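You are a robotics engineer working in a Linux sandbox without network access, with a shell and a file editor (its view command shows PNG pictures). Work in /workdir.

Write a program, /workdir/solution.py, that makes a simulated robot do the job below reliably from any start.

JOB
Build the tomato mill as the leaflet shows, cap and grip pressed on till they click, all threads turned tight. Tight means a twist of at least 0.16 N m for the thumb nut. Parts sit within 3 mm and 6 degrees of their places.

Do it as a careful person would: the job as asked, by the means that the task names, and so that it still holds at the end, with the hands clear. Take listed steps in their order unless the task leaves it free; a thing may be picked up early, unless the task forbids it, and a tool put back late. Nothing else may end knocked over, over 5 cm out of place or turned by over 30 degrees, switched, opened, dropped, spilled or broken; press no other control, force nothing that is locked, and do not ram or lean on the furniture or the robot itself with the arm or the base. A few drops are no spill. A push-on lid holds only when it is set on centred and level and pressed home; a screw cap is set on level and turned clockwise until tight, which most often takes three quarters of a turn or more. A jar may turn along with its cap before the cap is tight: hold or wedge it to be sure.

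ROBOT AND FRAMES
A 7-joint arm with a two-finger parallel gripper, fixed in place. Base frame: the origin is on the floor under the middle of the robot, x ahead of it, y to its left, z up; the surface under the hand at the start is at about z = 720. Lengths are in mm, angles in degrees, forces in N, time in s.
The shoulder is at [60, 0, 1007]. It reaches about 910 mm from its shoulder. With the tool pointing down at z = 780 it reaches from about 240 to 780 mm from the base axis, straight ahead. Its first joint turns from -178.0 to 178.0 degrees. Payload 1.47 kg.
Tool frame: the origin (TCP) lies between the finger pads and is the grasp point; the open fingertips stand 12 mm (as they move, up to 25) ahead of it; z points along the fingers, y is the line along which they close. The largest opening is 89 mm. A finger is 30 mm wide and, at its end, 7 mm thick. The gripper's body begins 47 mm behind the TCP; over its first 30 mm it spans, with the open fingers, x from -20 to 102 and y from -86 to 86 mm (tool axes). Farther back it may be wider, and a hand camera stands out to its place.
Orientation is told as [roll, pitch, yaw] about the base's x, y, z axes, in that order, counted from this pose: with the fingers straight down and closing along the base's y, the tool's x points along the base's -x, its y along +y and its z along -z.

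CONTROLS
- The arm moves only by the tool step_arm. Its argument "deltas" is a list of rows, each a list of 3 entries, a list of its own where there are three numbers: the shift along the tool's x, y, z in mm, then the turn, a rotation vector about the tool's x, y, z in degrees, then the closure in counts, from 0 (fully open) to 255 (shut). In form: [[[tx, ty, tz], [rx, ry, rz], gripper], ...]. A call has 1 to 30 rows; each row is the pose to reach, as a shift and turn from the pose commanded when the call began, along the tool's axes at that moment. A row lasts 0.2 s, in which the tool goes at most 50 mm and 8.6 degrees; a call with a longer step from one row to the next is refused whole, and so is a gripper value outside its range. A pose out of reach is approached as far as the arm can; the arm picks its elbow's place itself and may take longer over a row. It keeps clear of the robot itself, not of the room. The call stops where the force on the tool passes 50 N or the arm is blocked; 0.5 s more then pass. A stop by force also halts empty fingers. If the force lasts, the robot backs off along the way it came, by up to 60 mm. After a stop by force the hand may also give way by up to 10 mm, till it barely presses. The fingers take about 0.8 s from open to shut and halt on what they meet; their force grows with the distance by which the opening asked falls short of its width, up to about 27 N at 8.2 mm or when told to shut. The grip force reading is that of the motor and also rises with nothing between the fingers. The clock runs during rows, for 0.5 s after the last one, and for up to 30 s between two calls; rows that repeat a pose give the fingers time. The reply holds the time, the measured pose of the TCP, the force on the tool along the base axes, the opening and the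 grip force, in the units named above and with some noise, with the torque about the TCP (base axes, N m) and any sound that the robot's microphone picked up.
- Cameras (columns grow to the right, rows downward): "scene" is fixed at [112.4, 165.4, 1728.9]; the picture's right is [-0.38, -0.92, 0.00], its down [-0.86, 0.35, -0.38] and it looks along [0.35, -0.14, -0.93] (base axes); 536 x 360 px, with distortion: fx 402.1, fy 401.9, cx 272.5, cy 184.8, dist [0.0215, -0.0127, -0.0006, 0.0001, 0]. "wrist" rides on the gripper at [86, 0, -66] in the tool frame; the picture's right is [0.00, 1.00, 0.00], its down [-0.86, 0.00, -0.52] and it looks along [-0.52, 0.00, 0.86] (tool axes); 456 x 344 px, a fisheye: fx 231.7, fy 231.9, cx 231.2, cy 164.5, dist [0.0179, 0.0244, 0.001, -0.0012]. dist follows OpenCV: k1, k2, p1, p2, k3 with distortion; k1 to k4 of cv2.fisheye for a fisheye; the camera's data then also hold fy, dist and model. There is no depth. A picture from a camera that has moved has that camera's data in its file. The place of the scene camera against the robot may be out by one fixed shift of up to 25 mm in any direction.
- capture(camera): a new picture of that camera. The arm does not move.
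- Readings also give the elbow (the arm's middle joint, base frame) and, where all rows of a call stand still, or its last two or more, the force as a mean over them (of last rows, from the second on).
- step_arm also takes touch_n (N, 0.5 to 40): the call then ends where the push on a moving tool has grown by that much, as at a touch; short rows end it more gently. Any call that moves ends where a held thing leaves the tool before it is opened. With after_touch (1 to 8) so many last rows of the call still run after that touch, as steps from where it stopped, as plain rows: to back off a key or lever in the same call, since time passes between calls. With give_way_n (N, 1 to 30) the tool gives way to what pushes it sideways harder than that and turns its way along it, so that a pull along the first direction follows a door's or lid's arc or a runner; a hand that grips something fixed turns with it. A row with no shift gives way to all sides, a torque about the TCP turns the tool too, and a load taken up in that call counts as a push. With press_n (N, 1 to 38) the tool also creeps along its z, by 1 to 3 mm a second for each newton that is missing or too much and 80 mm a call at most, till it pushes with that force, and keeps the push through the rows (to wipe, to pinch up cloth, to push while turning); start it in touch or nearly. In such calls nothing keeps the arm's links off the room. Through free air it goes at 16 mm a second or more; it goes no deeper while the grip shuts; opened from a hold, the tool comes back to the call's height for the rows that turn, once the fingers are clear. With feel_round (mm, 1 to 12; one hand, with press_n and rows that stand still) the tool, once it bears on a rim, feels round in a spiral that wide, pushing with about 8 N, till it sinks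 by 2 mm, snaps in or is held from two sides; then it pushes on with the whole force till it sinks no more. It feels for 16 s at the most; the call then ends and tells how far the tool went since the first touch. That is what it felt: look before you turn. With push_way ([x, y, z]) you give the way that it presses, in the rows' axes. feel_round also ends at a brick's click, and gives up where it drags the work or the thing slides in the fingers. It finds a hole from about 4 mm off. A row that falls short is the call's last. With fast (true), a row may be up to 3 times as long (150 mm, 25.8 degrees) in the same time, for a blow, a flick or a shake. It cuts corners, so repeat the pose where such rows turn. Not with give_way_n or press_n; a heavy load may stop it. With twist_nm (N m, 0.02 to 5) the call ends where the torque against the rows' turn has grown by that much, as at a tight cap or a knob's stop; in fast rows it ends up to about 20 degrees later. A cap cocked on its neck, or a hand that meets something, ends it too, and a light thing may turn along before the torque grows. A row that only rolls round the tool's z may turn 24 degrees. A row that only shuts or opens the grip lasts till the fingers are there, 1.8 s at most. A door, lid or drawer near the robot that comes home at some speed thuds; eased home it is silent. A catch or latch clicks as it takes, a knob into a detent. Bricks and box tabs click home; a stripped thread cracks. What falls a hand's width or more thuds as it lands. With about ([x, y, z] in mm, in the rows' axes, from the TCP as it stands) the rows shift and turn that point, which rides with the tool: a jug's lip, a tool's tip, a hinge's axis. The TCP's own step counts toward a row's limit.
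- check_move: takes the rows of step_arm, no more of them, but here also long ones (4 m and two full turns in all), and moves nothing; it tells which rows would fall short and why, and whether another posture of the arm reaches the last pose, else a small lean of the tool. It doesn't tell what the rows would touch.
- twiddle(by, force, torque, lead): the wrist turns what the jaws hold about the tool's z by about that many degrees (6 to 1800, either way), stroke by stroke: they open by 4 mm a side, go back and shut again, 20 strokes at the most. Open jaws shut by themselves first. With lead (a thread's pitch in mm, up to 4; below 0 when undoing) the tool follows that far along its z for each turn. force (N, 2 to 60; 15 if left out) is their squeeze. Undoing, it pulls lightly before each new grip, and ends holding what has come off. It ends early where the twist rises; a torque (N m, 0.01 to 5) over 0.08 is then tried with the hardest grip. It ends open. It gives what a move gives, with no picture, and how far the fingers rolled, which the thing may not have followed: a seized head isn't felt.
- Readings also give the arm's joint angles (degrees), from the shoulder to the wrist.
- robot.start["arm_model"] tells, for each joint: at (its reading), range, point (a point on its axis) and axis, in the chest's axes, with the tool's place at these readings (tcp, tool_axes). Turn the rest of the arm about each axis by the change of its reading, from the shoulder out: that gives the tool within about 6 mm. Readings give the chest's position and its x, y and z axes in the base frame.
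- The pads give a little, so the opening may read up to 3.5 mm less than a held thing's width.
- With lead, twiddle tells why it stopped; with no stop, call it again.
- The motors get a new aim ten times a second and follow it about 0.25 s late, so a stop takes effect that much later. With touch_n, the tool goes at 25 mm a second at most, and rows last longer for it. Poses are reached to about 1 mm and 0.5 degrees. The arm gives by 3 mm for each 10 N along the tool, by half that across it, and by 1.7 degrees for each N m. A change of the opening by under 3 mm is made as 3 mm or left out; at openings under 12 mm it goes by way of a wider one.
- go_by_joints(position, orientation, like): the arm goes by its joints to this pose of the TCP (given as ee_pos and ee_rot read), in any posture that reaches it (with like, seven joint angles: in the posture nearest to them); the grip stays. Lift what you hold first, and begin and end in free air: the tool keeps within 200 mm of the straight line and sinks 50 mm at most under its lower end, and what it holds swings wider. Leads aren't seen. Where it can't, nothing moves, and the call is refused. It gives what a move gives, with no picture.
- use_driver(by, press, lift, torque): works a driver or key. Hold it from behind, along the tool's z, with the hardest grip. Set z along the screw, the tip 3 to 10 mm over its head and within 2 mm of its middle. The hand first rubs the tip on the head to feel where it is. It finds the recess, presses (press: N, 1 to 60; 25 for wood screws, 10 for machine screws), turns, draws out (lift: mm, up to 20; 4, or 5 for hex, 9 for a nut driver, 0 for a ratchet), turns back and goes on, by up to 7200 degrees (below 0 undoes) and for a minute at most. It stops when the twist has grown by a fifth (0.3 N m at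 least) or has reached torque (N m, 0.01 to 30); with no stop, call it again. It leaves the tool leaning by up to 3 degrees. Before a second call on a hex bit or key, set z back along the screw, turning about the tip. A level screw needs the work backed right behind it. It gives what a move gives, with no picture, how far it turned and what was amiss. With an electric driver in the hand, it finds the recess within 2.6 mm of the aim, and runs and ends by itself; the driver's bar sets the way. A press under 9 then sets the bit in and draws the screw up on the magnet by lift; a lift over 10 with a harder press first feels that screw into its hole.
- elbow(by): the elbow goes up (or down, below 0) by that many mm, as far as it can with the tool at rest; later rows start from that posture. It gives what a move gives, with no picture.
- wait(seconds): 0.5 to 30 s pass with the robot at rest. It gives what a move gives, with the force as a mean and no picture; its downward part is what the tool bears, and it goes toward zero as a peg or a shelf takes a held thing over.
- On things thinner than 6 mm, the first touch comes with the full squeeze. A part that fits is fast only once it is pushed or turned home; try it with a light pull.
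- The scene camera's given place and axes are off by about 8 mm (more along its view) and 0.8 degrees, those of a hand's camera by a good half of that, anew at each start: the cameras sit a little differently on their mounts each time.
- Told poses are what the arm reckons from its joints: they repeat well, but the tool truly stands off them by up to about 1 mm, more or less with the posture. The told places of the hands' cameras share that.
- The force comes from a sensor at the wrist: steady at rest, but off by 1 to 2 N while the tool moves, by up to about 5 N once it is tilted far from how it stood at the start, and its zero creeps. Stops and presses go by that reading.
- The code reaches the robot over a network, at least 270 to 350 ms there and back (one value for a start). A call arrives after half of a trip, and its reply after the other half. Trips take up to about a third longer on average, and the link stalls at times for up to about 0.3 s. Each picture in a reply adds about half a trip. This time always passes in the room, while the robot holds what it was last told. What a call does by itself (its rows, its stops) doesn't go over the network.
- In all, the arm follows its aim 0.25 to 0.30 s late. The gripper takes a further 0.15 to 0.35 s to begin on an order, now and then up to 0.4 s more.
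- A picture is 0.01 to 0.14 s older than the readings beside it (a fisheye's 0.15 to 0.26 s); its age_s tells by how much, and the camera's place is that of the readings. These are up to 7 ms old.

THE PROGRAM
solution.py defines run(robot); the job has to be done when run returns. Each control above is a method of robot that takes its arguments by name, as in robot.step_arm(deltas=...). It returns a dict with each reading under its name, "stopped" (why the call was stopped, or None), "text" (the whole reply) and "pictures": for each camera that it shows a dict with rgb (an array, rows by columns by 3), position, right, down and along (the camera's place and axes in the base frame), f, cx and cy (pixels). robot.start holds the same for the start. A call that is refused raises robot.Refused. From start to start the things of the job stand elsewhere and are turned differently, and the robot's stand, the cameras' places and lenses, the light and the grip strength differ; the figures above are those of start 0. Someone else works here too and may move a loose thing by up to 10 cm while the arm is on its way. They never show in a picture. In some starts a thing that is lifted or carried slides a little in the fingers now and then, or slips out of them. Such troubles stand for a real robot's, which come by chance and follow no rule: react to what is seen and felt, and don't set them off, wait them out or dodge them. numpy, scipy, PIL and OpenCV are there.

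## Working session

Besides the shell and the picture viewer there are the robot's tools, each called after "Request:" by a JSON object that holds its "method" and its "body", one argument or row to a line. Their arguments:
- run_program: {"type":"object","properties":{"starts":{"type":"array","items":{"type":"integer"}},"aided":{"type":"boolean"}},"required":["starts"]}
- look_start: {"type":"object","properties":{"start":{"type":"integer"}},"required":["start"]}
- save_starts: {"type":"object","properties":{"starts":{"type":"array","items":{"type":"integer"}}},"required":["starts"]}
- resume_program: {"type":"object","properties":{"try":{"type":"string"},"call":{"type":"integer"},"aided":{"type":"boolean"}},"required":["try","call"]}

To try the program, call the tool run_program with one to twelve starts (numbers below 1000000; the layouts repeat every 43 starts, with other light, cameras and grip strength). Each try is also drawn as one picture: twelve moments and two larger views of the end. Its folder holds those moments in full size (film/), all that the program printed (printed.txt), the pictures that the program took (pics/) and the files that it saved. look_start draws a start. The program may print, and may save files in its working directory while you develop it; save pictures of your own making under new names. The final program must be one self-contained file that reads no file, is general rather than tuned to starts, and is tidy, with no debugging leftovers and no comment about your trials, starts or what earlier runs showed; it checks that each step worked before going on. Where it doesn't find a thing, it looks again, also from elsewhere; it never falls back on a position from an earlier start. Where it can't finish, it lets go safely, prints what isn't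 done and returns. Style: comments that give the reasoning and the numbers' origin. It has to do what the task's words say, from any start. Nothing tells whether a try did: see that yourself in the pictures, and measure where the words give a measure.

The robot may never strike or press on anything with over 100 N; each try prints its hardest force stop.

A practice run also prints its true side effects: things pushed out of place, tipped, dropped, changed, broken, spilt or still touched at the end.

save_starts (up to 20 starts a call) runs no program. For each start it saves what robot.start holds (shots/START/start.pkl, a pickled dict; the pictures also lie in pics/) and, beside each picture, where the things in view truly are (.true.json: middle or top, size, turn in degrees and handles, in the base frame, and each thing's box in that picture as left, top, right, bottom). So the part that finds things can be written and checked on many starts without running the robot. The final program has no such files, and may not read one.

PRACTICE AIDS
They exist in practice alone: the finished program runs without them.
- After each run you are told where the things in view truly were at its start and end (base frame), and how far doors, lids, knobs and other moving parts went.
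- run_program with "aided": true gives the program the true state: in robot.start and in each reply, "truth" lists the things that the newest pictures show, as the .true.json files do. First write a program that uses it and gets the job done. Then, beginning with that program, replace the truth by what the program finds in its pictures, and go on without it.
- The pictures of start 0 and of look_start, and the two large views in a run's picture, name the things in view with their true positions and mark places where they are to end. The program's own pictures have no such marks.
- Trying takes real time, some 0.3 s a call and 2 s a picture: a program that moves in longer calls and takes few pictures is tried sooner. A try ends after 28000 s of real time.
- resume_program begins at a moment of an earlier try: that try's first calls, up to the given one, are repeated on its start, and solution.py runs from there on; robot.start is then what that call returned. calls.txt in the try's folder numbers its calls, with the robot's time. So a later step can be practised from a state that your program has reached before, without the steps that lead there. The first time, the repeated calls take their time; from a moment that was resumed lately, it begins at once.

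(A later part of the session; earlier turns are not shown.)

Request:
{"method": "run_program", "body": {
  "starts": [27,6,39,8,0,2,3,15,16,17,18,19],
  "aided": true
}}

```text
start 27: the program ran to its end; ended at 692 s after 276 calls; force stops 0; side effects: none; picture: runs/028_start27/film.png
truly, at the start (base frame, mm): mill stand middle [463.0, 58.0, 808.0], turned -91.0 degrees; catch bowl middle [548.0, 273.0, 755.0], turned -130.0 degrees; red hopper middle [377.0, 340.0, 762.0], turned -92.0 degrees; sieve disc middle [554.0, 414.0, 741.0], turned -92.0 degrees; mill paddle middle [397.0, -329.0, 792.0], turned 97.0 degrees; press weight middle [602.0, -100.0, 736.0], turned 7.0 degrees; orange sleeve middle [533.0, -285.0, 740.0], turned -39.0 degrees; orange sleeve middle [385.0, -93.0, 730.0], turned -60.0 degrees; bridge bar middle [297.0, -155.0, 735.0], turned -109.0 degrees; flanged bush middle [579.0, -253.0, 740.0], turned -1.0 degrees; mill crank middle [395.0, -224.0, 747.0], turned -90.0 degrees; thumb nut middle [577.0, -158.0, 737.0], turned 86.0 degrees; thumb nut middle [580.0, -350.0, 737.0], turned 180.0 degrees; red cap middle [475.0, -318.0, 738.0], turned 76.0 degrees; wooden grip middle [578.0, -212.0, 741.0], turned 108.0 degrees; mill parts board middle [455.0, -240.0, 733.0], turned -90.0 degrees
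truly, at the end (base frame, mm): mill stand middle [463.0, 58.0, 808.0], turned -91.0 degrees; red hopper middle [463.0, 58.0, 820.0], turned -91.0 degrees; sieve disc middle [464.0, 58.0, 802.0], turned -121.0 degrees; mill paddle middle [359.0, -304.0, 787.0], turned 93.0 degrees; press weight middle [602.0, -100.0, 736.0], turned 7.0 degrees; orange sleeve middle [533.0, -285.0, 740.0], turned -39.0 degrees; orange sleeve middle [385.0, -93.0, 730.0], turned -60.0 degrees; bridge bar middle [297.0, -155.0, 735.0], turned -109.0 degrees; flanged bush middle [579.0, -253.0, 740.0], turned -1.0 degrees; mill crank middle [395.0, -224.0, 747.0], turned -90.0 degrees; thumb nut middle [577.0, -158.0, 737.0], turned 86.0 degrees; thumb nut middle [580.0, -350.0, 737.0], turned 180.0 degrees; red cap middle [475.0, -318.0, 738.0], turned 76.0 degrees; wooden grip middle [580.0, -210.0, 741.0], turned 34.0 degrees; hopper board middle [452.0, 338.0, 725.0], turned -92.0 degrees; mill parts board middle [455.0, -240.0, 733.0], turned -90.0 degrees
Not finished: the fingers did not close on the paddle. Still to be fitted: paddle, weight, sleeve, sleeve, bar, bush, nut, nut, crank, cap, grip.

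start 6: the program ran to its end; ended at 1543 s after 511 calls; force stops 0; side effects: none; picture: runs/028_start6/film.png
truly, at the start (base frame, mm): mill stand middle [485.0, 0.0, 808.0], turned -90.0 degrees; catch bowl middle [575.0, 205.0, 755.0], turned 40.0 degrees; red hopper middle [357.0, 238.0, 762.0], turned 84.0 degrees; sieve disc middle [542.0, 361.0, 741.0], turned -88.0 degrees; mill paddle middle [440.0, -384.0, 792.0], turned -89.0 degrees; press weight middle [349.0, -194.0, 738.0], turned 85.0 degrees; orange sleeve middle [588.0, -346.0, 740.0], turned -53.0 degrees; orange sleeve middle [589.0, -244.0, 740.0], turned -51.0 degrees; bridge bar middle [298.0, -307.0, 735.0], turned -89.0 degrees; flanged bush middle [450.0, -213.0, 740.0], turned 163.0 degrees; mill crank middle [373.0, -289.0, 747.0], turned -89.0 degrees; thumb nut middle [462.0, -159.0, 732.0], turned -61.0 degrees; thumb nut middle [534.0, -342.0, 737.0], turned -178.0 degrees; red cap middle [520.0, -217.0, 738.0], turned -176.0 degrees; wooden grip middle [363.0, -385.0, 741.0], turned -119.0 degrees; mill parts board middle [433.0, -304.0, 733.0], turned -89.0 degrees
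truly, at the end (base frame, mm): mill stand middle [485.0, 0.0, 808.0], turned -90.0 degrees; red hopper middle [486.0, 0.0, 820.0], turned 90.0 degrees; sieve disc middle [487.0, 0.0, 802.0], turned -119.0 degrees; mill paddle middle [487.0, 0.0, 856.0], turned 87.0 degrees; press weight middle [487.0, 0.0, 836.0], turned 114.0 degrees; bridge bar middle [486.0, -1.0, 878.0], turned -90.0 degrees; flanged bush middle [486.0, 0.0, 884.0], turned 180.0 degrees; mill crank middle [487.0, 30.0, 911.0], turned 89.0 degrees; thumb nut middle [485.0, 92.0, 890.0], turned 32.0 degrees; thumb nut middle [485.0, -92.0, 890.0], turned 28.0 degrees; red cap middle [486.0, 0.0, 918.0], turned -148.0 degrees; wooden grip middle [487.0, 59.0, 922.0], turned 26.0 degrees; hopper board middle [445.0, 277.0, 725.0], turned -88.0 degrees; mill leaflet middle [797.0, -164.0, 853.0], turned -85.0 degrees
The mill is built.

start 39: the program ran to its end; ended at 1826 s after 649 calls; force stops 0; side effects: none; picture: runs/028_start39/film.png
truly, at the start (base frame, mm): mill stand middle [405.0, 404.0, 808.0], turned -51.0 degrees; catch bowl middle [303.0, 628.0, 755.0], turned -43.0 degrees; red hopper middle [144.0, 539.0, 762.0], turned -42.0 degrees; sieve disc middle [201.0, 722.0, 741.0], turned -42.0 degrees; mill paddle middle [658.0, 134.0, 792.0], turned -45.0 degrees; press weight middle [554.0, 219.0, 738.0], turned -33.0 degrees; orange sleeve middle [650.0, 238.0, 740.0], turned -101.0 degrees; orange sleeve middle [590.0, 173.0, 740.0], turned 131.0 degrees; bridge bar middle [502.0, 92.0, 735.0], turned -45.0 degrees; flanged bush middle [554.0, 320.0, 740.0], turned 108.0 degrees; mill crank middle [584.0, 95.0, 747.0], turned 120.0 degrees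; thumb nut middle [465.0, 266.0, 734.0], turned -137.0 degrees; thumb nut middle [740.0, 180.0, 737.0], turned -21.0 degrees; red cap middle [617.0, 309.0, 738.0], turned -54.0 degrees; wooden grip middle [474.0, 183.0, 741.0], turned 49.0 degrees; hopper board middle [194.0, 595.0, 725.0], turned -42.0 degrees
truly, at the end (base frame, mm): mill stand middle [405.0, 404.0, 808.0], turned -51.0 degrees; catch bowl middle [406.0, 404.0, 757.0], turned -7.0 degrees; red hopper middle [405.0, 403.0, 820.0], turned -51.0 degrees; sieve disc middle [405.0, 402.0, 802.0], turned 154.0 degrees; mill paddle middle [405.0, 402.0, 856.0], turned -48.0 degrees; press weight middle [405.0, 402.0, 836.0], turned 8.0 degrees; bridge bar middle [405.0, 404.0, 878.0], turned 129.0 degrees; flanged bush middle [405.0, 403.0, 884.0], turned 147.0 degrees; mill crank middle [424.0, 380.0, 911.0], turned -51.0 degrees; thumb nut middle [347.0, 475.0, 890.0], turned 165.0 degrees; thumb nut middle [463.0, 332.0, 890.0], turned 26.0 degrees; red cap middle [405.0, 402.0, 918.0], turned -23.0 degrees; wooden grip middle [442.0, 357.0, 922.0], turned -172.0 degrees; mill parts board middle [597.0, 188.0, 733.0], turned -45.0 degrees; mill leaflet middle [742.0, 576.0, 853.0], turned -45.0 degrees
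The mill is built.

start 8: the program ran to its end; ended at 3010 s after 1032 calls; force stops 0; side effects: none; picture: runs/028_start8/film.png
truly, at the start (base frame, mm): mill stand middle [269.0, 414.0, 808.0], turned -48.0 degrees; catch bowl middle [213.0, 694.0, 755.0], turned 137.0 degrees; red hopper middle [44.0, 532.0, 762.0], turned -166.0 degrees; sieve disc middle [95.0, 760.0, 741.0], turned -45.0 degrees; mill paddle middle [551.0, 170.0, 792.0], turned -45.0 degrees; press weight middle [447.0, 192.0, 738.0], turned -111.0 degrees; orange sleeve middle [511.0, 414.0, 740.0], turned 103.0 degrees; orange sleeve middle [491.0, 128.0, 740.0], turned -147.0 degrees; bridge bar middle [329.0, 154.0, 734.0], turned -53.0 degrees; flanged bush middle [625.0, 200.0, 740.0], turned 110.0 degrees; mill crank middle [358.0, 295.0, 737.0], turned -132.0 degrees; thumb nut middle [465.0, 330.0, 737.0], turned -95.0 degrees; thumb nut middle [583.0, 254.0, 737.0], turned 44.0 degrees; red cap middle [424.0, 296.0, 738.0], turned 64.0 degrees; wooden grip middle [514.0, 85.0, 741.0], turned -90.0 degrees; hopper board middle [81.0, 633.0, 725.0], turned -45.0 degrees
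truly, at the end (base frame, mm): mill stand middle [269.0, 414.0, 808.0], turned -48.0 degrees; catch bowl middle [270.0, 415.0, 757.0], turned 176.0 degrees; red hopper middle [269.0, 414.0, 820.0], turned 132.0 degrees; sieve disc middle [269.0, 415.0, 802.0], turned 57.0 degrees; mill paddle middle [270.0, 415.0, 856.0], turned -49.0 degrees; press weight middle [270.0, 415.0, 836.0], turned -78.0 degrees; orange sleeve middle [330.0, 345.0, 863.0], turned -145.0 degrees; bridge bar middle [269.0, 414.0, 878.0], turned 132.0 degrees; flanged bush middle [269.0, 415.0, 884.0], turned 145.0 degrees; mill crank middle [358.0, 295.0, 737.0], turned -132.0 degrees; thumb nut middle [208.0, 482.0, 890.0], turned 124.0 degrees; thumb nut middle [330.0, 345.0, 890.0], turned -102.0 degrees; red cap middle [526.0, 294.0, 738.0], turned 70.0 degrees; wooden grip middle [514.0, 85.0, 741.0], turned -90.0 degrees; mill parts board middle [491.0, 223.0, 733.0], turned -45.0 degrees; mill leaflet middle [658.0, 488.0, 853.0], turned -42.0 degrees
Not finished: no way to take the crank. Still to be fitted: crank, cap, grip.

start 0: the program ran to its end; ended at 1508 s after 500 calls; force stops 0; side effects: none; picture: runs/028_start0/film.png
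truly, at the start (base frame, mm): mill stand middle [476.0, 1.0, 808.0], turned -88.0 degrees; catch bowl middle [558.0, 201.0, 755.0], turned 176.0 degrees; red hopper middle [344.0, 305.0, 762.0], turned -165.0 degrees; sieve disc middle [539.0, 367.0, 741.0], turned -90.0 degrees; mill paddle middle [481.0, -390.0, 792.0], turned -3.0 degrees; press weight middle [501.0, -210.0, 738.0], turned 106.0 degrees; orange sleeve middle [428.0, -138.0, 729.0], turned -3.0 degrees; orange sleeve middle [445.0, -310.0, 740.0], turned 53.0 degrees; bridge bar middle [282.0, -265.0, 732.0], turned -99.0 degrees; flanged bush middle [400.0, -367.0, 740.0], turned -22.0 degrees; mill crank middle [568.0, -281.0, 747.0], turned -13.0 degrees; thumb nut middle [605.0, -171.0, 737.0], turned -168.0 degrees; thumb nut middle [494.0, -295.0, 737.0], turned -64.0 degrees; red cap middle [344.0, -346.0, 738.0], turned 161.0 degrees; wooden grip middle [382.0, -205.0, 741.0], turned 119.0 degrees; mill parts board middle [454.0, -295.0, 733.0], turned -90.0 degrees
truly, at the end (base frame, mm): mill stand middle [476.0, 1.0, 808.0], turned -88.0 degrees; catch bowl middle [475.0, 1.0, 757.0], turned -123.0 degrees; red hopper middle [476.0, 1.0, 820.0], turned -88.0 degrees; sieve disc middle [475.0, 0.0, 802.0], turned -118.0 degrees; mill paddle middle [475.0, 0.0, 856.0], turned 91.0 degrees; press weight middle [475.0, 0.0, 836.0], turned 129.0 degrees; bridge bar middle [476.0, 0.0, 878.0], turned -88.0 degrees; flanged bush middle [475.0, 0.0, 884.0], turned 20.0 degrees; mill crank middle [473.0, 29.0, 912.0], turned 94.0 degrees; thumb nut middle [473.0, 93.0, 890.0], turned 59.0 degrees; thumb nut middle [479.0, -91.0, 890.0], turned 147.0 degrees; red cap middle [475.0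, 0.0, 918.0], turned -147.0 degrees; wooden grip middle [471.0, 59.0, 922.0], turned -121.0 degrees; hopper board middle [440.0, 287.0, 725.0], turned -90.0 degrees
The mill is built.

start 2: the program ran to its end; ended at 1418 s after 471 calls; force stops 0; side effects: none; picture: runs/028_start2/film.png
truly, at the start (base frame, mm): mill stand middle [464.0, 88.0, 808.0], turned -114.0 degrees; catch bowl middle [607.0, 320.0, 755.0], turned -135.0 degrees; red hopper middle [427.0, 388.0, 762.0], turned -90.0 degrees; sieve disc middle [602.0, 467.0, 741.0], turned -90.0 degrees; mill paddle middle [483.0, -268.0, 793.0], turned 15.0 degrees; press weight middle [439.0, -181.0, 738.0], turned 23.0 degrees; orange sleeve middle [559.0, -272.0, 740.0], turned -48.0 degrees; orange sleeve middle [408.0, -114.0, 740.0], turned -101.0 degrees; bridge bar middle [295.0, -123.0, 735.0], turned 91.0 degrees; flanged bush middle [593.0, -160.0, 740.0], turned 44.0 degrees; mill crank middle [367.0, -241.0, 747.0], turned 72.0 degrees; thumb nut middle [591.0, -87.0, 737.0], turned 150.0 degrees; thumb nut middle [518.0, -150.0, 737.0], turned 138.0 degrees; red cap middle [449.0, -100.0, 738.0], turned -115.0 degrees; wooden grip middle [367.0, -107.0, 741.0], turned 67.0 degrees; mill parts board middle [449.0, -197.0, 733.0], turned -88.0 degrees
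truly, at the end (base frame, mm): mill stand middle [464.0, 88.0, 808.0], turned -114.0 degrees; red hopper middle [464.0, 88.0, 820.0], turned -114.0 degrees; sieve disc middle [464.0, 88.0, 802.0], turned -118.0 degrees; mill paddle middle [464.0, 88.0, 856.0], turned -111.0 degrees; press weight middle [464.0, 88.0, 836.0], turned 77.0 degrees; bridge bar middle [464.0, 88.0, 878.0], turned -114.0 degrees; flanged bush middle [464.0, 88.0, 884.0], turned 63.0 degrees; mill crank middle [452.0, 61.0, 911.0], turned -114.0 degrees; thumb nut middle [427.0, 4.0, 890.0], turned 1.0 degrees; thumb nut middle [501.0, 172.0, 890.0], turned 8.0 degrees; red cap middle [464.0, 88.0, 918.0], turned -93.0 degrees; wooden grip middle [440.0, 34.0, 922.0], turned -63.0 degrees; mill parts board middle [449.0, -197.0, 733.0], turned -88.0 degrees; mill leaflet middle [820.0, -53.0, 853.0], turned -92.0 degrees
The mill is built.

start 3: the program ran to its end; ended at 1615 s after 528 calls; force stops 0; side effects: none; picture: runs/028_start3/film.png
truly, at the start (base frame, mm): mill stand middle [545.0, 43.0, 808.0], turned 85.0 degrees; catch bowl middle [727.0, 222.0, 753.0], turned 65.0 degrees; red hopper middle [480.0, 340.0, 762.0], turned -90.0 degrees; sieve disc middle [727.0, 409.0, 739.0], turned -70.0 degrees; mill paddle middle [508.0, -327.0, 792.0], turned 91.0 degrees; press weight middle [576.0, -212.0, 738.0], turned -91.0 degrees; orange sleeve middle [682.0, -287.0, 740.0], turned -88.0 degrees; orange sleeve middle [647.0, -284.0, 740.0], turned -165.0 degrees; bridge bar middle [421.0, -244.0, 735.0], turned -88.0 degrees; flanged bush middle [665.0, -202.0, 740.0], turned 117.0 degrees; mill crank middle [477.0, -190.0, 747.0], turned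 -88.0 degrees; thumb nut middle [677.0, -123.0, 737.0], turned -178.0 degrees; thumb nut middle [684.0, -345.0, 737.0], turned -178.0 degrees; red cap middle [520.0, -237.0, 738.0], turned 129.0 degrees; wooden grip middle [458.0, -123.0, 741.0], turned -71.0 degrees; hopper board middle [555.0, 340.0, 725.0], turned -90.0 degrees
truly, at the end (base frame, mm): mill stand middle [545.0, 43.0, 808.0], turned 85.0 degrees; catch bowl middle [546.0, 43.0, 757.0], turned 151.0 degrees; red hopper middle [545.0, 43.0, 820.0], turned -95.0 degrees; sieve disc middle [547.0, 43.0, 802.0], turned -55.0 degrees; mill paddle middle [546.0, 43.0, 856.0], turned -93.0 degrees; press weight middle [546.0, 42.0, 836.0], turned -38.0 degrees; orange sleeve middle [537.0, -49.0, 863.0], turned -126.0 degrees; bridge bar middle [545.0, 43.0, 878.0], turned 85.0 degrees; flanged bush middle [546.0, 43.0, 884.0], turned 156.0 degrees; mill crank middle [543.0, 13.0, 911.0], turned -95.0 degrees; thumb nut middle [554.0, 134.0, 890.0], turned 46.0 degrees; thumb nut middle [536.0, -49.0, 890.0], turned 43.0 degrees; red cap middle [546.0, 43.0, 918.0], turned 169.0 degrees; wooden grip middle [541.0, -16.0, 922.0], turned 3.0 degrees; mill parts board middle [555.0, -239.0, 733.0], turned -88.0 degrees; mill leaflet middle [846.0, -135.0, 853.0], turned -90.0 degrees
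The mill is built.

start 15: the program ran to its end; ended at 1622 s after 528 calls; force stops 0; side effects: none; picture: runs/028_start15/film.png
truly, at the start (base frame, mm): mill stand middle [461.0, -59.0, 808.0], turned -15.0 degrees; catch bowl middle [550.0, 170.0, 755.0], turned 93.0 degrees; red hopper middle [302.0, 185.0, 762.0], turned -92.0 degrees; sieve disc middle [506.0, 313.0, 741.0], turned -97.0 degrees; mill paddle middle [463.0, -424.0, 792.0], turned -86.0 degrees; press weight middle [491.0, -317.0, 738.0], turned -86.0 degrees; orange sleeve middle [572.0, -229.0, 740.0], turned -44.0 degrees; orange sleeve middle [592.0, -390.0, 740.0], turned 153.0 degrees; bridge bar middle [317.0, -324.0, 735.0], turned 103.0 degrees; flanged bush middle [550.0, -301.0, 740.0], turned -29.0 degrees; mill crank middle [404.0, -295.0, 747.0], turned 10.0 degrees; thumb nut middle [450.0, -200.0, 732.0], turned 172.0 degrees; thumb nut middle [584.0, -446.0, 737.0], turned -176.0 degrees; red cap middle [395.0, -202.0, 732.0], turned -138.0 degrees; wooden grip middle [532.0, -214.0, 741.0], turned 140.0 degrees; mill parts board middle [452.0, -344.0, 733.0], turned -86.0 degrees
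truly, at the end (base frame, mm): mill stand middle [461.0, -59.0, 808.0], turned -15.0 degrees; catch bowl middle [462.0, -57.0, 757.0], turned 58.0 degrees; red hopper middle [461.0, -58.0, 820.0], turned 164.0 degrees; sieve disc middle [462.0, -58.0, 802.0], turned -117.0 degrees; mill paddle middle [461.0, -58.0, 856.0], turned 162.0 degrees; press weight middle [461.0, -58.0, 836.0], turned -65.0 degrees; bridge bar middle [461.0, -58.0, 878.0], turned 164.0 degrees; flanged bush middle [461.0, -58.0, 884.0], turned -16.0 degrees; mill crank middle [433.0, -50.0, 911.0], turned 164.0 degrees; thumb nut middle [550.0, -83.0, 890.0], turned 55.0 degrees; thumb nut middle [373.0, -34.0, 890.0], turned 54.0 degrees; red cap middle [461.0, -58.0, 918.0], turned -71.0 degrees; wooden grip middle [404.0, -42.0, 922.0], turned 2.0 degrees; hopper board middle [426.0, 236.0, 725.0], turned -92.0 degrees; mill parts board middle [452.0, -344.0, 733.0], turned -86.0 degrees
The mill is built.

start 16: the program did not end by itself; ended at 892 s after 566 calls; force stops 0; side effects: none; picture: runs/028_start16/film.png
truly, at the start (base frame, mm): mill stand middle [373.0, 374.0, 808.0], turned -110.0 degrees; catch bowl middle [316.0, 635.0, 755.0], turned -57.0 degrees; red hopper middle [132.0, 500.0, 762.0], turned -53.0 degrees; sieve disc middle [213.0, 716.0, 741.0], turned -44.0 degrees; mill paddle middle [658.0, 134.0, 792.0], turned -42.0 degrees; press weight middle [557.0, 221.0, 738.0], turned -137.0 degrees; orange sleeve middle [731.0, 254.0, 740.0], turned -75.0 degrees; orange sleeve middle [433.0, 238.0, 729.0], turned -133.0 degrees; bridge bar middle [505.0, 84.0, 735.0], turned -42.0 degrees; flanged bush middle [640.0, 286.0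, 740.0], turned 175.0 degrees; mill crank middle [554.0, 124.0, 747.0], turned 128.0 degrees; thumb nut middle [555.0, 311.0, 737.0], turned -21.0 degrees; thumb nut middle [761.0, 203.0, 737.0], turned -132.0 degrees; red cap middle [422.0, 188.0, 738.0], turned -31.0 degrees; wooden grip middle [475.0, 248.0, 741.0], turned 167.0 degrees; mill parts board middle [595.0, 184.0, 733.0], turned -42.0 degrees
truly, at the end (base frame, mm): mill stand middle [373.0, 374.0, 808.0], turned -110.0 degrees; catch bowl middle [374.0, 373.0, 757.0], turned -80.0 degrees; red hopper middle [229.0, 529.0, 762.0], turned -127.0 degrees; sieve disc middle [213.0, 716.0, 741.0], turned -44.0 degrees; mill paddle middle [658.0, 134.0, 792.0], turned -42.0 degrees; press weight middle [557.0, 221.0, 738.0], turned -137.0 degrees; orange sleeve middle [731.0, 254.0, 740.0], turned -75.0 degrees; orange sleeve middle [433.0, 238.0, 729.0], turned -133.0 degrees; bridge bar middle [505.0, 84.0, 735.0], turned -42.0 degrees; flanged bush middle [640.0, 286.0, 740.0], turned 175.0 degrees; mill crank middle [554.0, 124.0, 747.0], turned 128.0 degrees; thumb nut middle [555.0, 311.0, 737.0], turned -21.0 degrees; thumb nut middle [761.0, 203.0, 737.0], turned -132.0 degrees; red cap middle [422.0, 188.0, 738.0], turned -31.0 degrees; wooden grip middle [475.0, 248.0, 741.0], turned 167.0 degrees; red towel middle [33.0, 814.0, 742.0], its own corners [[77.0, 709.0, 746.0], [142.0, 830.0, 723.0], [67.0, 794.0, 780.0], [-113.0, 820.0, 723.0]], 19% lying open

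start 17: the program ran to its end; ended at 4045 s after 1228 calls; force stops 0; side effects: tm grip on the floor; picture: runs/028_start17/film.png
truly, at the start (base frame, mm): mill stand middle [448.0, -54.0, 808.0], turned 89.0 degrees; catch bowl middle [628.0, 160.0, 753.0], turned 82.0 degrees; red hopper middle [338.0, 202.0, 762.0], turned -100.0 degrees; sieve disc middle [555.0, 320.0, 741.0], turned -90.0 degrees; mill paddle middle [460.0, -420.0, 792.0], turned -90.0 degrees; press weight middle [495.0, -315.0, 738.0], turned -90.0 degrees; orange sleeve middle [537.0, -384.0, 740.0], turned 161.0 degrees; orange sleeve middle [521.0, -218.0, 740.0], turned -38.0 degrees; bridge bar middle [310.0, -239.0, 735.0], turned 105.0 degrees; flanged bush middle [580.0, -337.0, 740.0], turned -90.0 degrees; mill crank middle [395.0, -324.0, 747.0], turned -90.0 degrees; thumb nut middle [440.0, -302.0, 737.0], turned -24.0 degrees; thumb nut middle [547.0, -452.0, 737.0], turned -143.0 degrees; red cap middle [462.0, -214.0, 738.0], turned 127.0 degrees; wooden grip middle [377.0, -427.0, 741.0], turned -139.0 degrees; hopper board middle [455.0, 240.0, 725.0], turned -90.0 degrees
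truly, at the end (base frame, mm): mill stand middle [448.0, -54.0, 808.0], turned 89.0 degrees; catch bowl middle [447.0, -54.0, 757.0], turned 142.0 degrees; red hopper middle [449.0, -54.0, 820.0], turned -91.0 degrees; sieve disc middle [450.0, -55.0, 802.0], turned -122.0 degrees; mill paddle middle [449.0, -54.0, 856.0], turned 88.0 degrees; press weight middle [450.0, -54.0, 836.0], turned -51.0 degrees; orange sleeve middle [450.0, 38.0, 863.0], turned -25.0 degrees; bridge bar middle [448.0, -54.0, 878.0], turned 89.0 degrees; flanged bush middle [449.0, -54.0, 884.0], turned -56.0 degrees; mill crank middle [450.0, -25.0, 911.0], turned 88.0 degrees; thumb nut middle [447.0, -146.0, 890.0], turned -179.0 degrees; thumb nut middle [450.0, 38.0, 890.0], turned 82.0 degrees; red cap middle [449.0, -54.0, 918.0], turned 150.0 degrees; red towel middle [499.0, 502.0, 742.0], its own corners [[456.0, 397.0, 746.0], [587.0, 437.0, 723.0], [509.0, 464.0, 780.0], [400.0, 610.0, 723.0]], 19% lying open; hopper board middle [455.0, 240.0, 725.0], turned -90.0 degrees
Not finished: the grip is not to be found. Still to be fitted: grip.

start 18: the program ran to its end; ended at 1451 s after 505 calls; force stops 0; side effects: none; picture: runs/028_start18/film.png
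truly, at the start (base frame, mm): mill stand middle [250.0, 435.0, 808.0], turned -129.0 degrees; catch bowl middle [226.0, 670.0, 755.0], turned -46.0 degrees; red hopper middle [39.0, 580.0, 762.0], turned 95.0 degrees; sieve disc middle [143.0, 778.0, 741.0], turned -46.0 degrees; mill paddle middle [545.0, 174.0, 792.0], turned -39.0 degrees; press weight middle [427.0, 170.0, 738.0], turned -64.0 degrees; orange sleeve middle [397.0, 290.0, 740.0], turned 83.0 degrees; orange sleeve middle [502.0, 267.0, 740.0], turned 40.0 degrees; bridge bar middle [395.0, 116.0, 735.0], turned -39.0 degrees; flanged bush middle [455.0, 222.0, 740.0], turned -121.0 degrees; mill crank middle [331.0, 259.0, 746.0], turned -16.0 degrees; thumb nut middle [635.0, 269.0, 737.0], turned -74.0 degrees; thumb nut middle [612.0, 220.0, 737.0], turned 60.0 degrees; red cap middle [540.0, 306.0, 738.0], turned 141.0 degrees; wooden grip middle [422.0, 259.0, 741.0], turned -138.0 degrees; hopper board middle [126.0, 651.0, 725.0], turned -46.0 degrees
truly, at the end (base frame, mm): mill stand middle [250.0, 435.0, 808.0], turned -129.0 degrees; red hopper middle [251.0, 435.0, 820.0], turned 51.0 degrees; sieve disc middle [250.0, 435.0, 802.0], turned -146.0 degrees; mill paddle middle [250.0, 435.0, 856.0], turned -126.0 degrees; press weight middle [250.0, 436.0, 836.0], turned 60.0 degrees; bridge bar middle [250.0, 435.0, 878.0], turned 51.0 degrees; flanged bush middle [250.0, 435.0, 884.0], turned -43.0 degrees; mill crank middle [231.0, 412.0, 912.0], turned -129.0 degrees; thumb nut middle [308.0, 507.0, 890.0], turned 170.0 degrees; thumb nut middle [193.0, 363.0, 890.0], turned -59.0 degrees; red cap middle [250.0, 435.0, 918.0], turned 174.0 degrees; wooden grip middle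 [213.0, 389.0, 922.0], turned -22.0 degrees; hopper board middle [126.0, 651.0, 725.0], turned -46.0 degrees; mill parts board middle [480.0, 221.0, 733.0], turned -39.0 degrees
The mill is built.

start 19: the program ran to its end; ended at 1689 s after 556 calls; force stops 0; side effects: none; picture: runs/028_start19/film.png
truly, at the start (base frame, mm): mill stand middle [485.0, 100.0, 808.0], turned -90.0 degrees; catch bowl middle [611.0, 309.0, 755.0], turned -31.0 degrees; red hopper middle [379.0, 392.0, 762.0], turned 21.0 degrees; sieve disc middle [624.0, 476.0, 741.0], turned -179.0 degrees; mill paddle middle [464.0, -290.0, 792.0], turned -85.0 degrees; press weight middle [490.0, -182.0, 738.0], turned -85.0 degrees; orange sleeve middle [558.0, -196.0, 740.0], turned 25.0 degrees; orange sleeve middle [599.0, -112.0, 740.0], turned 4.0 degrees; bridge bar middle [311.0, -169.0, 735.0], turned 108.0 degrees; flanged bush middle [606.0, -297.0, 740.0], turned 166.0 degrees; mill crank middle [405.0, -190.0, 747.0], turned 175.0 degrees; thumb nut middle [487.0, -62.0, 732.0], turned 10.0 degrees; thumb nut middle [539.0, -253.0, 737.0], turned 101.0 degrees; red cap middle [598.0, -76.0, 738.0], turned -118.0 degrees; wooden grip middle [543.0, -24.0, 731.0], turned -76.0 degrees; hopper board middle [469.0, 395.0, 725.0], turned -90.0 degrees
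truly, at the end (base frame, mm): mill stand middle [485.0, 100.0, 808.0], turned -90.0 degrees; red hopper middle [485.0, 100.0, 820.0], turned 90.0 degrees; sieve disc middle [486.0, 101.0, 802.0], turned 17.0 degrees; mill paddle middle [486.0, 100.0, 856.0], turned -89.0 degrees; press weight middle [486.0, 101.0, 836.0], turned -61.0 degrees; bridge bar middle [485.0, 100.0, 878.0], turned -90.0 degrees; flanged bush middle [486.0, 100.0, 884.0], turned -136.0 degrees; mill crank middle [486.0, 71.0, 911.0], turned -89.0 degrees; thumb nut middle [485.0, 192.0, 890.0], turned 11.0 degrees; thumb nut middle [485.0, 8.0, 890.0], turned -42.0 degrees; red cap middle [486.0, 101.0, 919.0], turned -50.0 degrees; wooden grip middle [486.0, 41.0, 921.0], turned 54.0 degrees; mill leaflet middle [769.0, -42.0, 853.0], turned -99.0 degrees; mill parts board middle [452.0, -210.0, 733.0], turned -85.0 degrees
The mill is built.
```

```bash
cd /workdir/dev; python s1.py 028 2>&1 | cut -c1-1300; tail -5 ../runs/028_start16/calls.txt; ls ../runs/028_start16; tail -5 ../runs/028_start16/log.txt
```

```text
028_start0 #197 the sleeve has turned in the hand; #204 set_down tilt 0; #429 set_down tilt 0; #465 swing -45.0; #493 swing 43.6; FINISHED call 498 t 1502 crank   yaw 93.4   true  yaw 94 | p || The mill is built.
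028_start2 #401 set_down tilt 0; #437 swing 45.0; #464 swing -44.5; FINISHED call 469 t 1412 crank   yaw -114.2   true  yaw -114 || The mill is built.
028_start3 #81 the fingers met something on their way to the sieve; #99 (r5: SLIP; #122 the fingers met something on their way to the sieve; #133 the fingers met something on their way to the sieve; #495 swing 45.0; #521 swing -41.5; FINISHED call 526 t 1608 crank   yaw -95.4   true  yaw -95 | || The mill is built.
028_start6 #137 the weight has been moved; #325   REF; #331 the nut has turned in the hand; #338 set_down tilt 0; #475 swing -45.0; #503 swing 47.4; FINISHED call 508 t 1536 crank   yaw 89.5   true  yaw 89 | p || The mill is built.
028_start8 #354 set_down tilt 0; #358 no way to take the crank; #395 locate crank [-99.2 575.2 752.8] tilt 68.0 yaw -40.4 er; #404   REF; #426 locate crank [117.0 453.7 742.0] tilt 91.0 yaw 58.4 err; #447 locate crank [5.4 469.0 748.1] tilt 65.0 yaw -42.1 err ; #447 the crank is not to be found; #463 no way to take the crank; #483 locate crank [-93.0 566.8 746.9] tilt 65.5 yaw 133.9 er; #504 locate crank [8.0 464.8 745.5] tilt 64.3 yaw -44.7 err ; #513   REF; #532 locate crank [129.5 468.2 734.8] tilt 61.2 yaw 46.7 err; #557 locate crank [-9.6 485.8 751.1] tilt 66.4 yaw -42.5 err; #557 the crank is not to be found; #573 no way to take the crank; #594 locate crank [-16.3 743.7 757.2] tilt 80.9 yaw -79.6 er; #615 locate crank [-75.4 546.9 743.4] tilt 64.6 yaw -43.2 er; #624   REF; #645 no way to take the crank; #677 locate crank [85.7 446.6 751.6] tilt 43.0 yaw -115.4 er; #685   REF; #702 locate crank [97.7 795.8 748.6] tilt 131.2 yaw 73.7 err; #723 locate crank [-30.0 733.0 745.1] tilt 82.8 yaw -114.8 e; #723 the crank is not to be found; #740 no way to take the crank; #766 locate crank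 [-35.9 732.3 730.9] tilt 81.8 yaw 41.3 err; #775   REF; #796 locate crank [152.2 488.9 728.1] tilt 93.7 yaw 45.0 err; #817 locate crank [-63.7 530.4 737.0] tilt 62.1 yaw -44.5 er; #817 the crank is
028_start15 #244 the bush sits badly in the hand; #247 the bush sits badly in the hand; #254 set_down tilt 0; #292 (r5: SLIP; #319 set_down tilt 0; #497 swing -45.0; #521 swing 44.1; FINISHED call 526 t 1616 crank   yaw 164.7   true  yaw 164 | || The mill is built.
028_start16 #56 (SLIPw the measured one; #62 inspect False off [-7.5 -7.8 2.5] sc 0.00 hopper [363.6 ; #90   REF; #104 the hopper is not to be found; #133   REF; #147 the hopper is not to be found; #176   REF; #190 the hopper is not to be found; #219   REF; #233 the hopper is not to be found; #262   REF; #276 the hopper is not to be found; #305   REF; #319 the hopper is not to be found; #348   REF; #362 the hopper is not to be found; #391   REF; #405 the hopper is not to be found; #434   REF; #448 the hopper is not to be found; #477   REF; #491 the hopper is not to be found; #520   REF; #534 the hopper is not to be found || 
028_start17 #400 heard: thud, thud; #400 (r5: SLIP; #401 heard: thud; #407 inspect False off [-17.5 1.3 36.3] sc 0.02 grip [452.6 ; #421 locate grip [257.6 367.1 743.0] tilt 43.3 yaw 99.0 err ; #436 locate grip [261.2 469.7 740.8] tilt 43.3 yaw -77.3 err; #445   REF; #459 locate grip [267.5 -120.9 729.4] tilt 91.5 yaw -91.4 er; #477 locate grip [272.0 357.6 743.2] tilt 51.4 yaw 56.2 err ; #477 the grip is not to be found; #493 locate grip [256.6 388.5 728.8] tilt 90.7 yaw 91.5 err ; #508 locate grip [268.6 470.9 730.1] tilt 97.9 yaw -10.7 err; #517   REF; #529 locate grip [271.6 -157.3 738.4] tilt 58.6 yaw 62.3 err; #547 locate grip [270.8 386.5 741.0] tilt 63.9 yaw -74.1 err; #547 the grip is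 not to be found; #563 locate grip [254.2 372.3 741.4] tilt 43.6 yaw -177.6 er; #578 locate grip [306.2 418.4 743.3] tilt 49.2 yaw -80.9 err; #587   REF; #597 locate grip [254.7 299.0 743.3] tilt 34.0 yaw -102.0 er; #615 locate grip [271.7 -152.4 739.4] tilt 70.5 yaw 71.8 err; #615 the grip is not to be found; #630 locate grip [256.4 379.1 741.6] tilt 42.5 yaw -86.8 err; #646 locate grip [705.5 346.6 728.3] tilt 90.1 yaw 90.6 err ; #647   REF; #668 locate grip [259.0 -159.1 742.8] tilt 27.4 yaw 179.7 er; #682 locate grip [254.2 344.0 742.3] tilt 45.2 yaw 154.4 err; #682 the grip is not to be
028_start18 #188 (SLIPw the measured one; #194 inspect False off [-11.3 2.7 6.8] sc 0.00 sleeve [302.3; #426 set_down tilt 0; #474 swing 45.0; #498 swing -44.2; FINISHED call 503 t 1445 crank   yaw -128.8   true  yaw -129 || The mill is built.
028_start19 #195 (r5: SLIP; #219 (SLIPw the measured one; #227 inspect False off [11.9 3.7 0.5] sc 0.00 sleeve [493.3 ; #368 set_down tilt 25; #477 the grip has turned in the hand; #484 set_down tilt 15; #523 swing 45.0; #549 swing -44.7; FINISHED call 554 t 1683 crank   yaw -90.1   true  yaw -89 | || The mill is built.
028_start27 #115 heard: thud; #115 (r4: SLIP; #121 inspect False off [-3.3 -6.4 -28.0] sc 0.31 paddle [463; #128 the paddle has been moved; #136 the paddle has been moved; #145 the paddle has been moved; #157 the fingers did not close on the paddle; #171 the fingers did not close on the paddle; #186 the fingers did not close on the paddle; #200 the fingers did not close on the paddle; #213 the fingers did not close on the paddle; #227 the fingers did not close on the paddle; #241 the fingers did not close on the paddle; #256 the fingers did not close on the paddle; #271 the fingers did not close on the paddle; #274 the fingers did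 not close on the paddle || Not finished: the fingers did not close on the paddle. Still to be fitted: paddle, weight, sleeve, sleeve, bar, bush, nut, nut, crank, cap, grip.
028_start39 #315 the nut has turned in the hand; #320 the nut has turned in the hand; #327 set_down tilt 105; #350 set_down tilt 0; #373 set_down tilt 0; #396 the nut has turned in the hand; #403 set_down tilt 0; #423 the nut has turned in the hand; #430 set_down tilt 90; #450 set_down tilt 0; #563   REF; #574 set_down tilt 0; #613 swing 45.0; #641 swing -42.8; FINISHED call 646 t 1820 crank   yaw -51.8   true  yaw -51 | || The mill is built.
551 886.5 s capture
552 889.1 s go_by_joints
553 889.4 s capture
554 891.4 s go_by_joints
555 891.8 s capture
calls.txt
film
film.png
log.txt
pics
printed.txt
solution.py
  #551 picture 247
  #552 889s go_b  p [312.8 545.9 1000.8] F [-1.0 -0.4 -0.3] T [0.07 -0.19 -0.06] w 88.7 q [63 5 2 119 -1 23 1]  
  #553 picture 248
  #554 891s go_b  p [-46.9 591.0 999.2] F [-1.0 -0.2 -0.1] T [0.02 -0.15 -0.07] w 88.7 q [96 5 5 120 -1 22 1]  
  #555 picture 249
```

```bash
cd /workdir/runs; show(){ awk -v a="#$2" -v b="#$3" '$1==a{f=1} f{print} $1==b{exit}' $1/log.txt | grep -v ' go_b ' | cut -c1-170; }; show 028_start27 110 172 | grep -v 'picture'; echo; show 028_start16 52 105 | grep -v picture | grep -v '^   [bspwnc][a-z]* \[\|^   grip' | head -50
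```

```text
  #111 272s step1  p [396.2 -329.4 856.5] F [-0.2 0.0 0.1] T [0.00 -0.02 0.00] w 25.2 q [-44 9 -1 126 0 45 38]  
  #112 275s step12 {'touch_n': 5} p [396.2 -329.6 825.6] F [0.2 0.0 0.3] T [0.00 0.03 0.00] w 25.2 q [-43 12 -1 127 0 40 37]  
  #113 277s step1  p [396.3 -329.7 825.9] F [0.3 -0.1 0.5] T [0.00 0.03 0.00] w 10.1 q [-43 12 -1 127 0 40 37]  
  #114 279s step5  p [396.8 -329.5 871.3] F [-0.2 0.0 -2.0] T [0.00 -0.02 -0.02] w 10.1 q [-43 7 -1 125 0 48 38]  
  #115 282s step4  p [396.3 -329.7 1000.5] F [-0.5 0.2 -0.3] T [-0.02 -0.07 -0.02] w 0.0 q [-42 -1 -2 113 0 68 38] STOP stopped in row 4: the held thing left the tool; th
TROUBLE a move was stopped (stopped in row 4: the held thing left the tool; the commanded pose is now the measured one)
  #116 283s wait {'seconds': 0.5} p [396.3 -329.7 1000.3] F [-0.3 0.0 -0.2] T [-0.01 -0.05 -0.01] w 0.0 q [-42 -1 -2 113 0 68 38]  
  #117 285s step1  p [396.3 -329.7 1000.3] F [-0.2 0.0 -0.1] T [-0.01 -0.03 -0.01] w 88.6 q [-42 -1 -2 113 0 68 38]  
see_mill d [-0.19 0.23 -0.07] sc 0.70 stand [463.0 57.6 808.6] tilt 0.0 yaw 88.8 err [-0.0 -0.4 0.6] true tilt 0 yaw -91 (0.6s)
inspect False off [-3.3 -6.4 -28.0] sc 0.31 paddle [463.5 56.1 829.0] tilt 5.3 yaw 177.2 err [104.5 360.1 42.0] true tilt 36 yaw 93 (6.7s)
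locate paddle [465.7 59.0 819.9] tilt 13.0 yaw -167.1 err [106.7 363.0 32.9] true tilt 36 yaw 93 sc [0.46 0.32] (7.0s)
plan lean 0 cost 0.4 tool [0.0 0.0 96.1] open 25 goal [464.2 57.4 794.9] tilt 0 (0.1s)
  #126 314s step1  p [463.7 56.2 945.8] F [0.1 -0.2 0.1] T [0.01 0.01 -0.02] w 24.8 q [4 -10 4 132 1 58 59]  
TROUBLE the paddle has been moved
  #129 318s wait {'seconds': 0.5} p [480.5 71.1 901.7] F [-0.1 0.1 0.3] T [-0.03 -0.02 -0.01] w 24.8 q [7 5 5 121 -7 66 3]  
locate paddle [467.1 60.0 812.8] tilt 19.0 yaw -162.4 err [108.1 364.0 25.8] true tilt 36 yaw 93 sc [0.32 0.41] (8.2s)
plan lean 0 cost 0.4 tool [0.0 0.0 96.1] open 25 goal [464.2 57.4 794.9] tilt 0 (0.1s)
  #134 334s step1  p [465.1 58.7 934.2] F [0.1 0.2 0.0] T [-0.04 0.01 -0.01] w 24.8 q [13 -10 -4 133 -1 56 -59]  
TROUBLE the paddle has been moved
  #137 339s wait {'seconds': 0.5} p [487.6 77.9 892.2] F [-0.3 -0.2 0.4] T [0.01 -0.05 0.00] w 24.8 q [16 12 -1 114 -8 72 1]  
  #138 341s step1  p [488.3 77.9 920.5] F [-0.4 0.2 0.4] T [-0.05 -0.07 0.01] w 24.8 q [16 10 -1 112 -8 76 0]  
locate paddle [464.0 53.0 807.3] tilt 18.2 yaw -162.7 err [105.0 357.0 20.3] true tilt 36 yaw 93 sc [0.33 0.46] (9.1s)
plan lean 0 cost 0.7 tool [0.0 0.0 100.1] open 25 goal [464.2 57.4 794.9] tilt 0 (0.1s)
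  #143 357s step1  p [467.1 59.8 929.1] F [-0.4 -0.3 -0.1] T [0.03 -0.06 0.00] w 24.8 q [14 -9 -5 133 -1 56 -60]  
TROUBLE the paddle has been moved
  #146 361s wait {'seconds': 0.5} p [481.8 73.5 890.4] F [-0.1 0.1 0.5] T [0.00 -0.02 -0.01] w 24.8 q [16 9 -1 118 -10 69 3]  
locate paddle [464.1 57.9 797.0] tilt 0.0 yaw -118.5 err [105.1 361.9 10.0] true tilt 36 yaw 93 sc [0.35 0.26] (10.0s)
plan lean 0 cost 1.8 tool [0.0 0.0 113.1] open 25 goal [464.2 57.4 794.9] tilt 0 (0.8s)
  #151 380s step1  p [463.9 53.1 924.1] F [-0.1 0.1 0.1] T [-0.01 -0.03 0.00] w 24.8 q [10 -9 -2 134 -0 55 -60]  
  #154 383s step1  p [463.3 58.5 872.9] F [0.0 0.0 0.1] T [0.00 -0.01 -0.01] w 24.8 q [10 -4 -1 138 -0 46 -53]  
  #155 386s step12 {'touch_n': 5} p [463.2 58.3 842.3] F [-0.1 -0.1 0.1] T [0.01 -0.01 0.00] w 24.8 q [10 -0 -1 140 0 40 -54]  
  #156 388s step1  p [463.4 58.0 843.3] F [0.0 0.0 0.1] T [-0.02 0.00 0.00] w 0.0 q [10 -0 -1 140 0 40 -54]  
  #157 390s step1  p [463.4 58.0 843.3] F [-0.1 0.0 0.0] T [-0.01 -0.01 -0.01] w 24.8 q [10 -0 -1 140 0 40 -54]  
TROUBLE the fingers did not close on the paddle
  #158 391s wait {'seconds': 0.5} p [463.4 58.0 843.3] F [0.0 0.1 -0.1] T [-0.01 0.00 -0.01] w 24.8 q [10 -0 -1 140 0 40 -54]  
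  #159 394s step8 {'touch_n': 12} p [463.6 58.2 863.3] F [0.2 -0.4 0.1] T [0.05 0.02 -0.01] w 24.8 q [10 -3 -1 139 -0 44 -53]  
  #160 396s step8 {'touch_n': 12} p [463.7 58.5 883.1] F [0.0 -0.1 0.0] T [0.01 -0.01 -0.01] w 24.8 q [10 -5 -1 137 -0 48 -53]  
locate paddle [462.5 57.5 797.1] tilt 0.0 yaw 0.2 err [103.5 361.5 10.1] true tilt 36 yaw 93 sc [0.34 0.39] (9.9s)
plan lean 0 cost 1.8 tool [0.0 0.0 113.1] open 25 goal [464.2 57.4 794.9] tilt 0 (0.8s)
  #165 414s step1  p [463.4 58.3 913.2] F [-0.1 -0.6 0.2] T [0.07 -0.02 -0.01] w 24.8 q [7 -8 1 135 0 53 60]  
  #168 419s step1  p [462.4 57.3 873.1] F [-0.1 0.3 0.2] T [-0.05 -0.02 0.00] w 24.8 q [0 -4 8 138 1 46 158]  
  #169 422s step12 {'touch_n': 5} p [463.1 57.2 842.6] F [-0.1 -0.3 0.3] T [0.04 -0.03 0.00] w 24.8 q [0 -0 8 140 -0 41 159]  
  #170 424s step1  p [462.9 57.0 843.0] F [-0.1 -0.2 0.0] T [0.04 -0.03 0.00] w 0.0 q [0 -0 8 140 0 40 159]  
  #171 426s step1  p [462.9 57.0 843.0] F [-0.1 -0.3 0.2] T [0.04 -0.02 0.01] w 24.8 q [0 -0 8 140 0 40 159]  
TROUBLE the fingers did not close on the paddle
  #172 427s wait {'seconds': 0.5} p [462.9 57.0 843.0] F [0.1 -0.4 0.1] T [0.05 -0.01 0.00] w 24.8 q [0 -0 8 140 0 40 159]  

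  #52 128s step1  p [192.7 546.4 818.4] F [-0.4 -0.3 0.5] T [0.04 -0.02 -0.01] w 24.8 q [70 38 3 87 9 69 -59]  
  #53 131s step13 {'touch_n': 5} p [185.5 541.3 788.4] F [-0.5 -0.1 0.0] T [-0.01 -0.03 0.01] w 24.8 q [71 39 3 90 9 65 -59]  
  #54 133s step1  p [185.6 541.1 788.3] F [-0.1 -0.3 0.3] T [0.04 0.09 0.00] w 4.9 q [71 39 3 90 9 65 -59]  
  #55 134s step5  p [186.4 540.8 833.7] F [-0.3 -0.2 -2.5] T [0.10 -0.12 0.00] w 4.9 q [72 36 2 88 10 70 -58]  
TROUBLE a move was stopped (the held thing left the tool; the commanded pose is now the measured one)
  #57 139s wait {'seconds': 0.5} p [345.2 385.6 956.1] F [-0.3 -0.3 -0.4] T [0.04 -0.01 -0.01] w 0.0 q [49 0 -2 120 20 58 -0]  
  #58 141s step1  p [345.1 385.6 956.1] F [-0.3 -0.1 -0.1] T [0.00 -0.02 -0.01] w 88.7 q [49 0 -2 120 20 58 -0]  
see_mill d [0.08 0.03 0.00] sc 0.81 stand [372.7 374.6 808.3] tilt 0.0 yaw 70.8 err [-0.3 0.6 0.3] true tilt 0 yaw -110 (0.3s)
inspect False off [-7.5 -7.8 2.5] sc 0.00 hopper [363.6 367.8 822.7] tilt 3.2 yaw 69.7 err [134.6 -161.2 60.7] true tilt 180 yaw -127 (3.1s)
take_stock    stand [372.7 374.6 808.3] tilt 0.0 yaw 70.8 err [-0.3 0.6 0.3] true tilt 0 yaw -110
   leaflet [684.7 494.4 853.2] tilt 63.0 yaw -44.8
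take_stock    stand [372.7 374.6 808.3] tilt 0.0 yaw 70.8 err [-0.3 0.6 0.3] true tilt 0 yaw -110
   leaflet [684.7 494.4 853.2] tilt 63.0 yaw -44.8
  REFUSED go_by_joints it found no way there; nothing moved
  #91 191s step1  p [409.8 -38.7 1000.3] F [-0.6 -0.6 -0.5] T [0.10 -0.15 0.03] w 88.7 q [-6 -50 -0 164 -1 33 2]  
  #92 196s step17  p [338.7 -215.8 1000.9] F [-0.1 -0.2 0.0] T [0.04 -0.03 -0.02] w 88.7 q [-21 -51 -17 163 -25 36 18]  
  #93 197s step1  p [331.3 -224.5 1000.7] F [-0.5 -0.6 -0.1] T [0.09 -0.07 0.04] w 88.7 q [-22 -52 -19 163 -27 36 20]  
take_stock    stand [372.7 374.6 808.3] tilt 0.0 yaw 70.8 err [-0.3 0.6 0.3] true tilt 0 yaw -110
   leaflet [684.7 494.4 853.2] tilt 63.0 yaw -44.8
take_stock    stand [372.7 374.6 808.3] tilt 0.0 yaw 70.8 err [-0.3 0.6 0.3] true tilt 0 yaw -110
   leaflet [684.7 494.4 853.2] tilt 63.0 yaw -44.8
TROUBLE the hopper is not to be found
  #105 216s wait {'seconds': 0.5} p [-15.6 425.2 1050.3] F [-0.3 -0.2 0.1] T [0.01 -0.03 0.00] w 88.7 q [98 -32 2 146 2 33 -1]  
```

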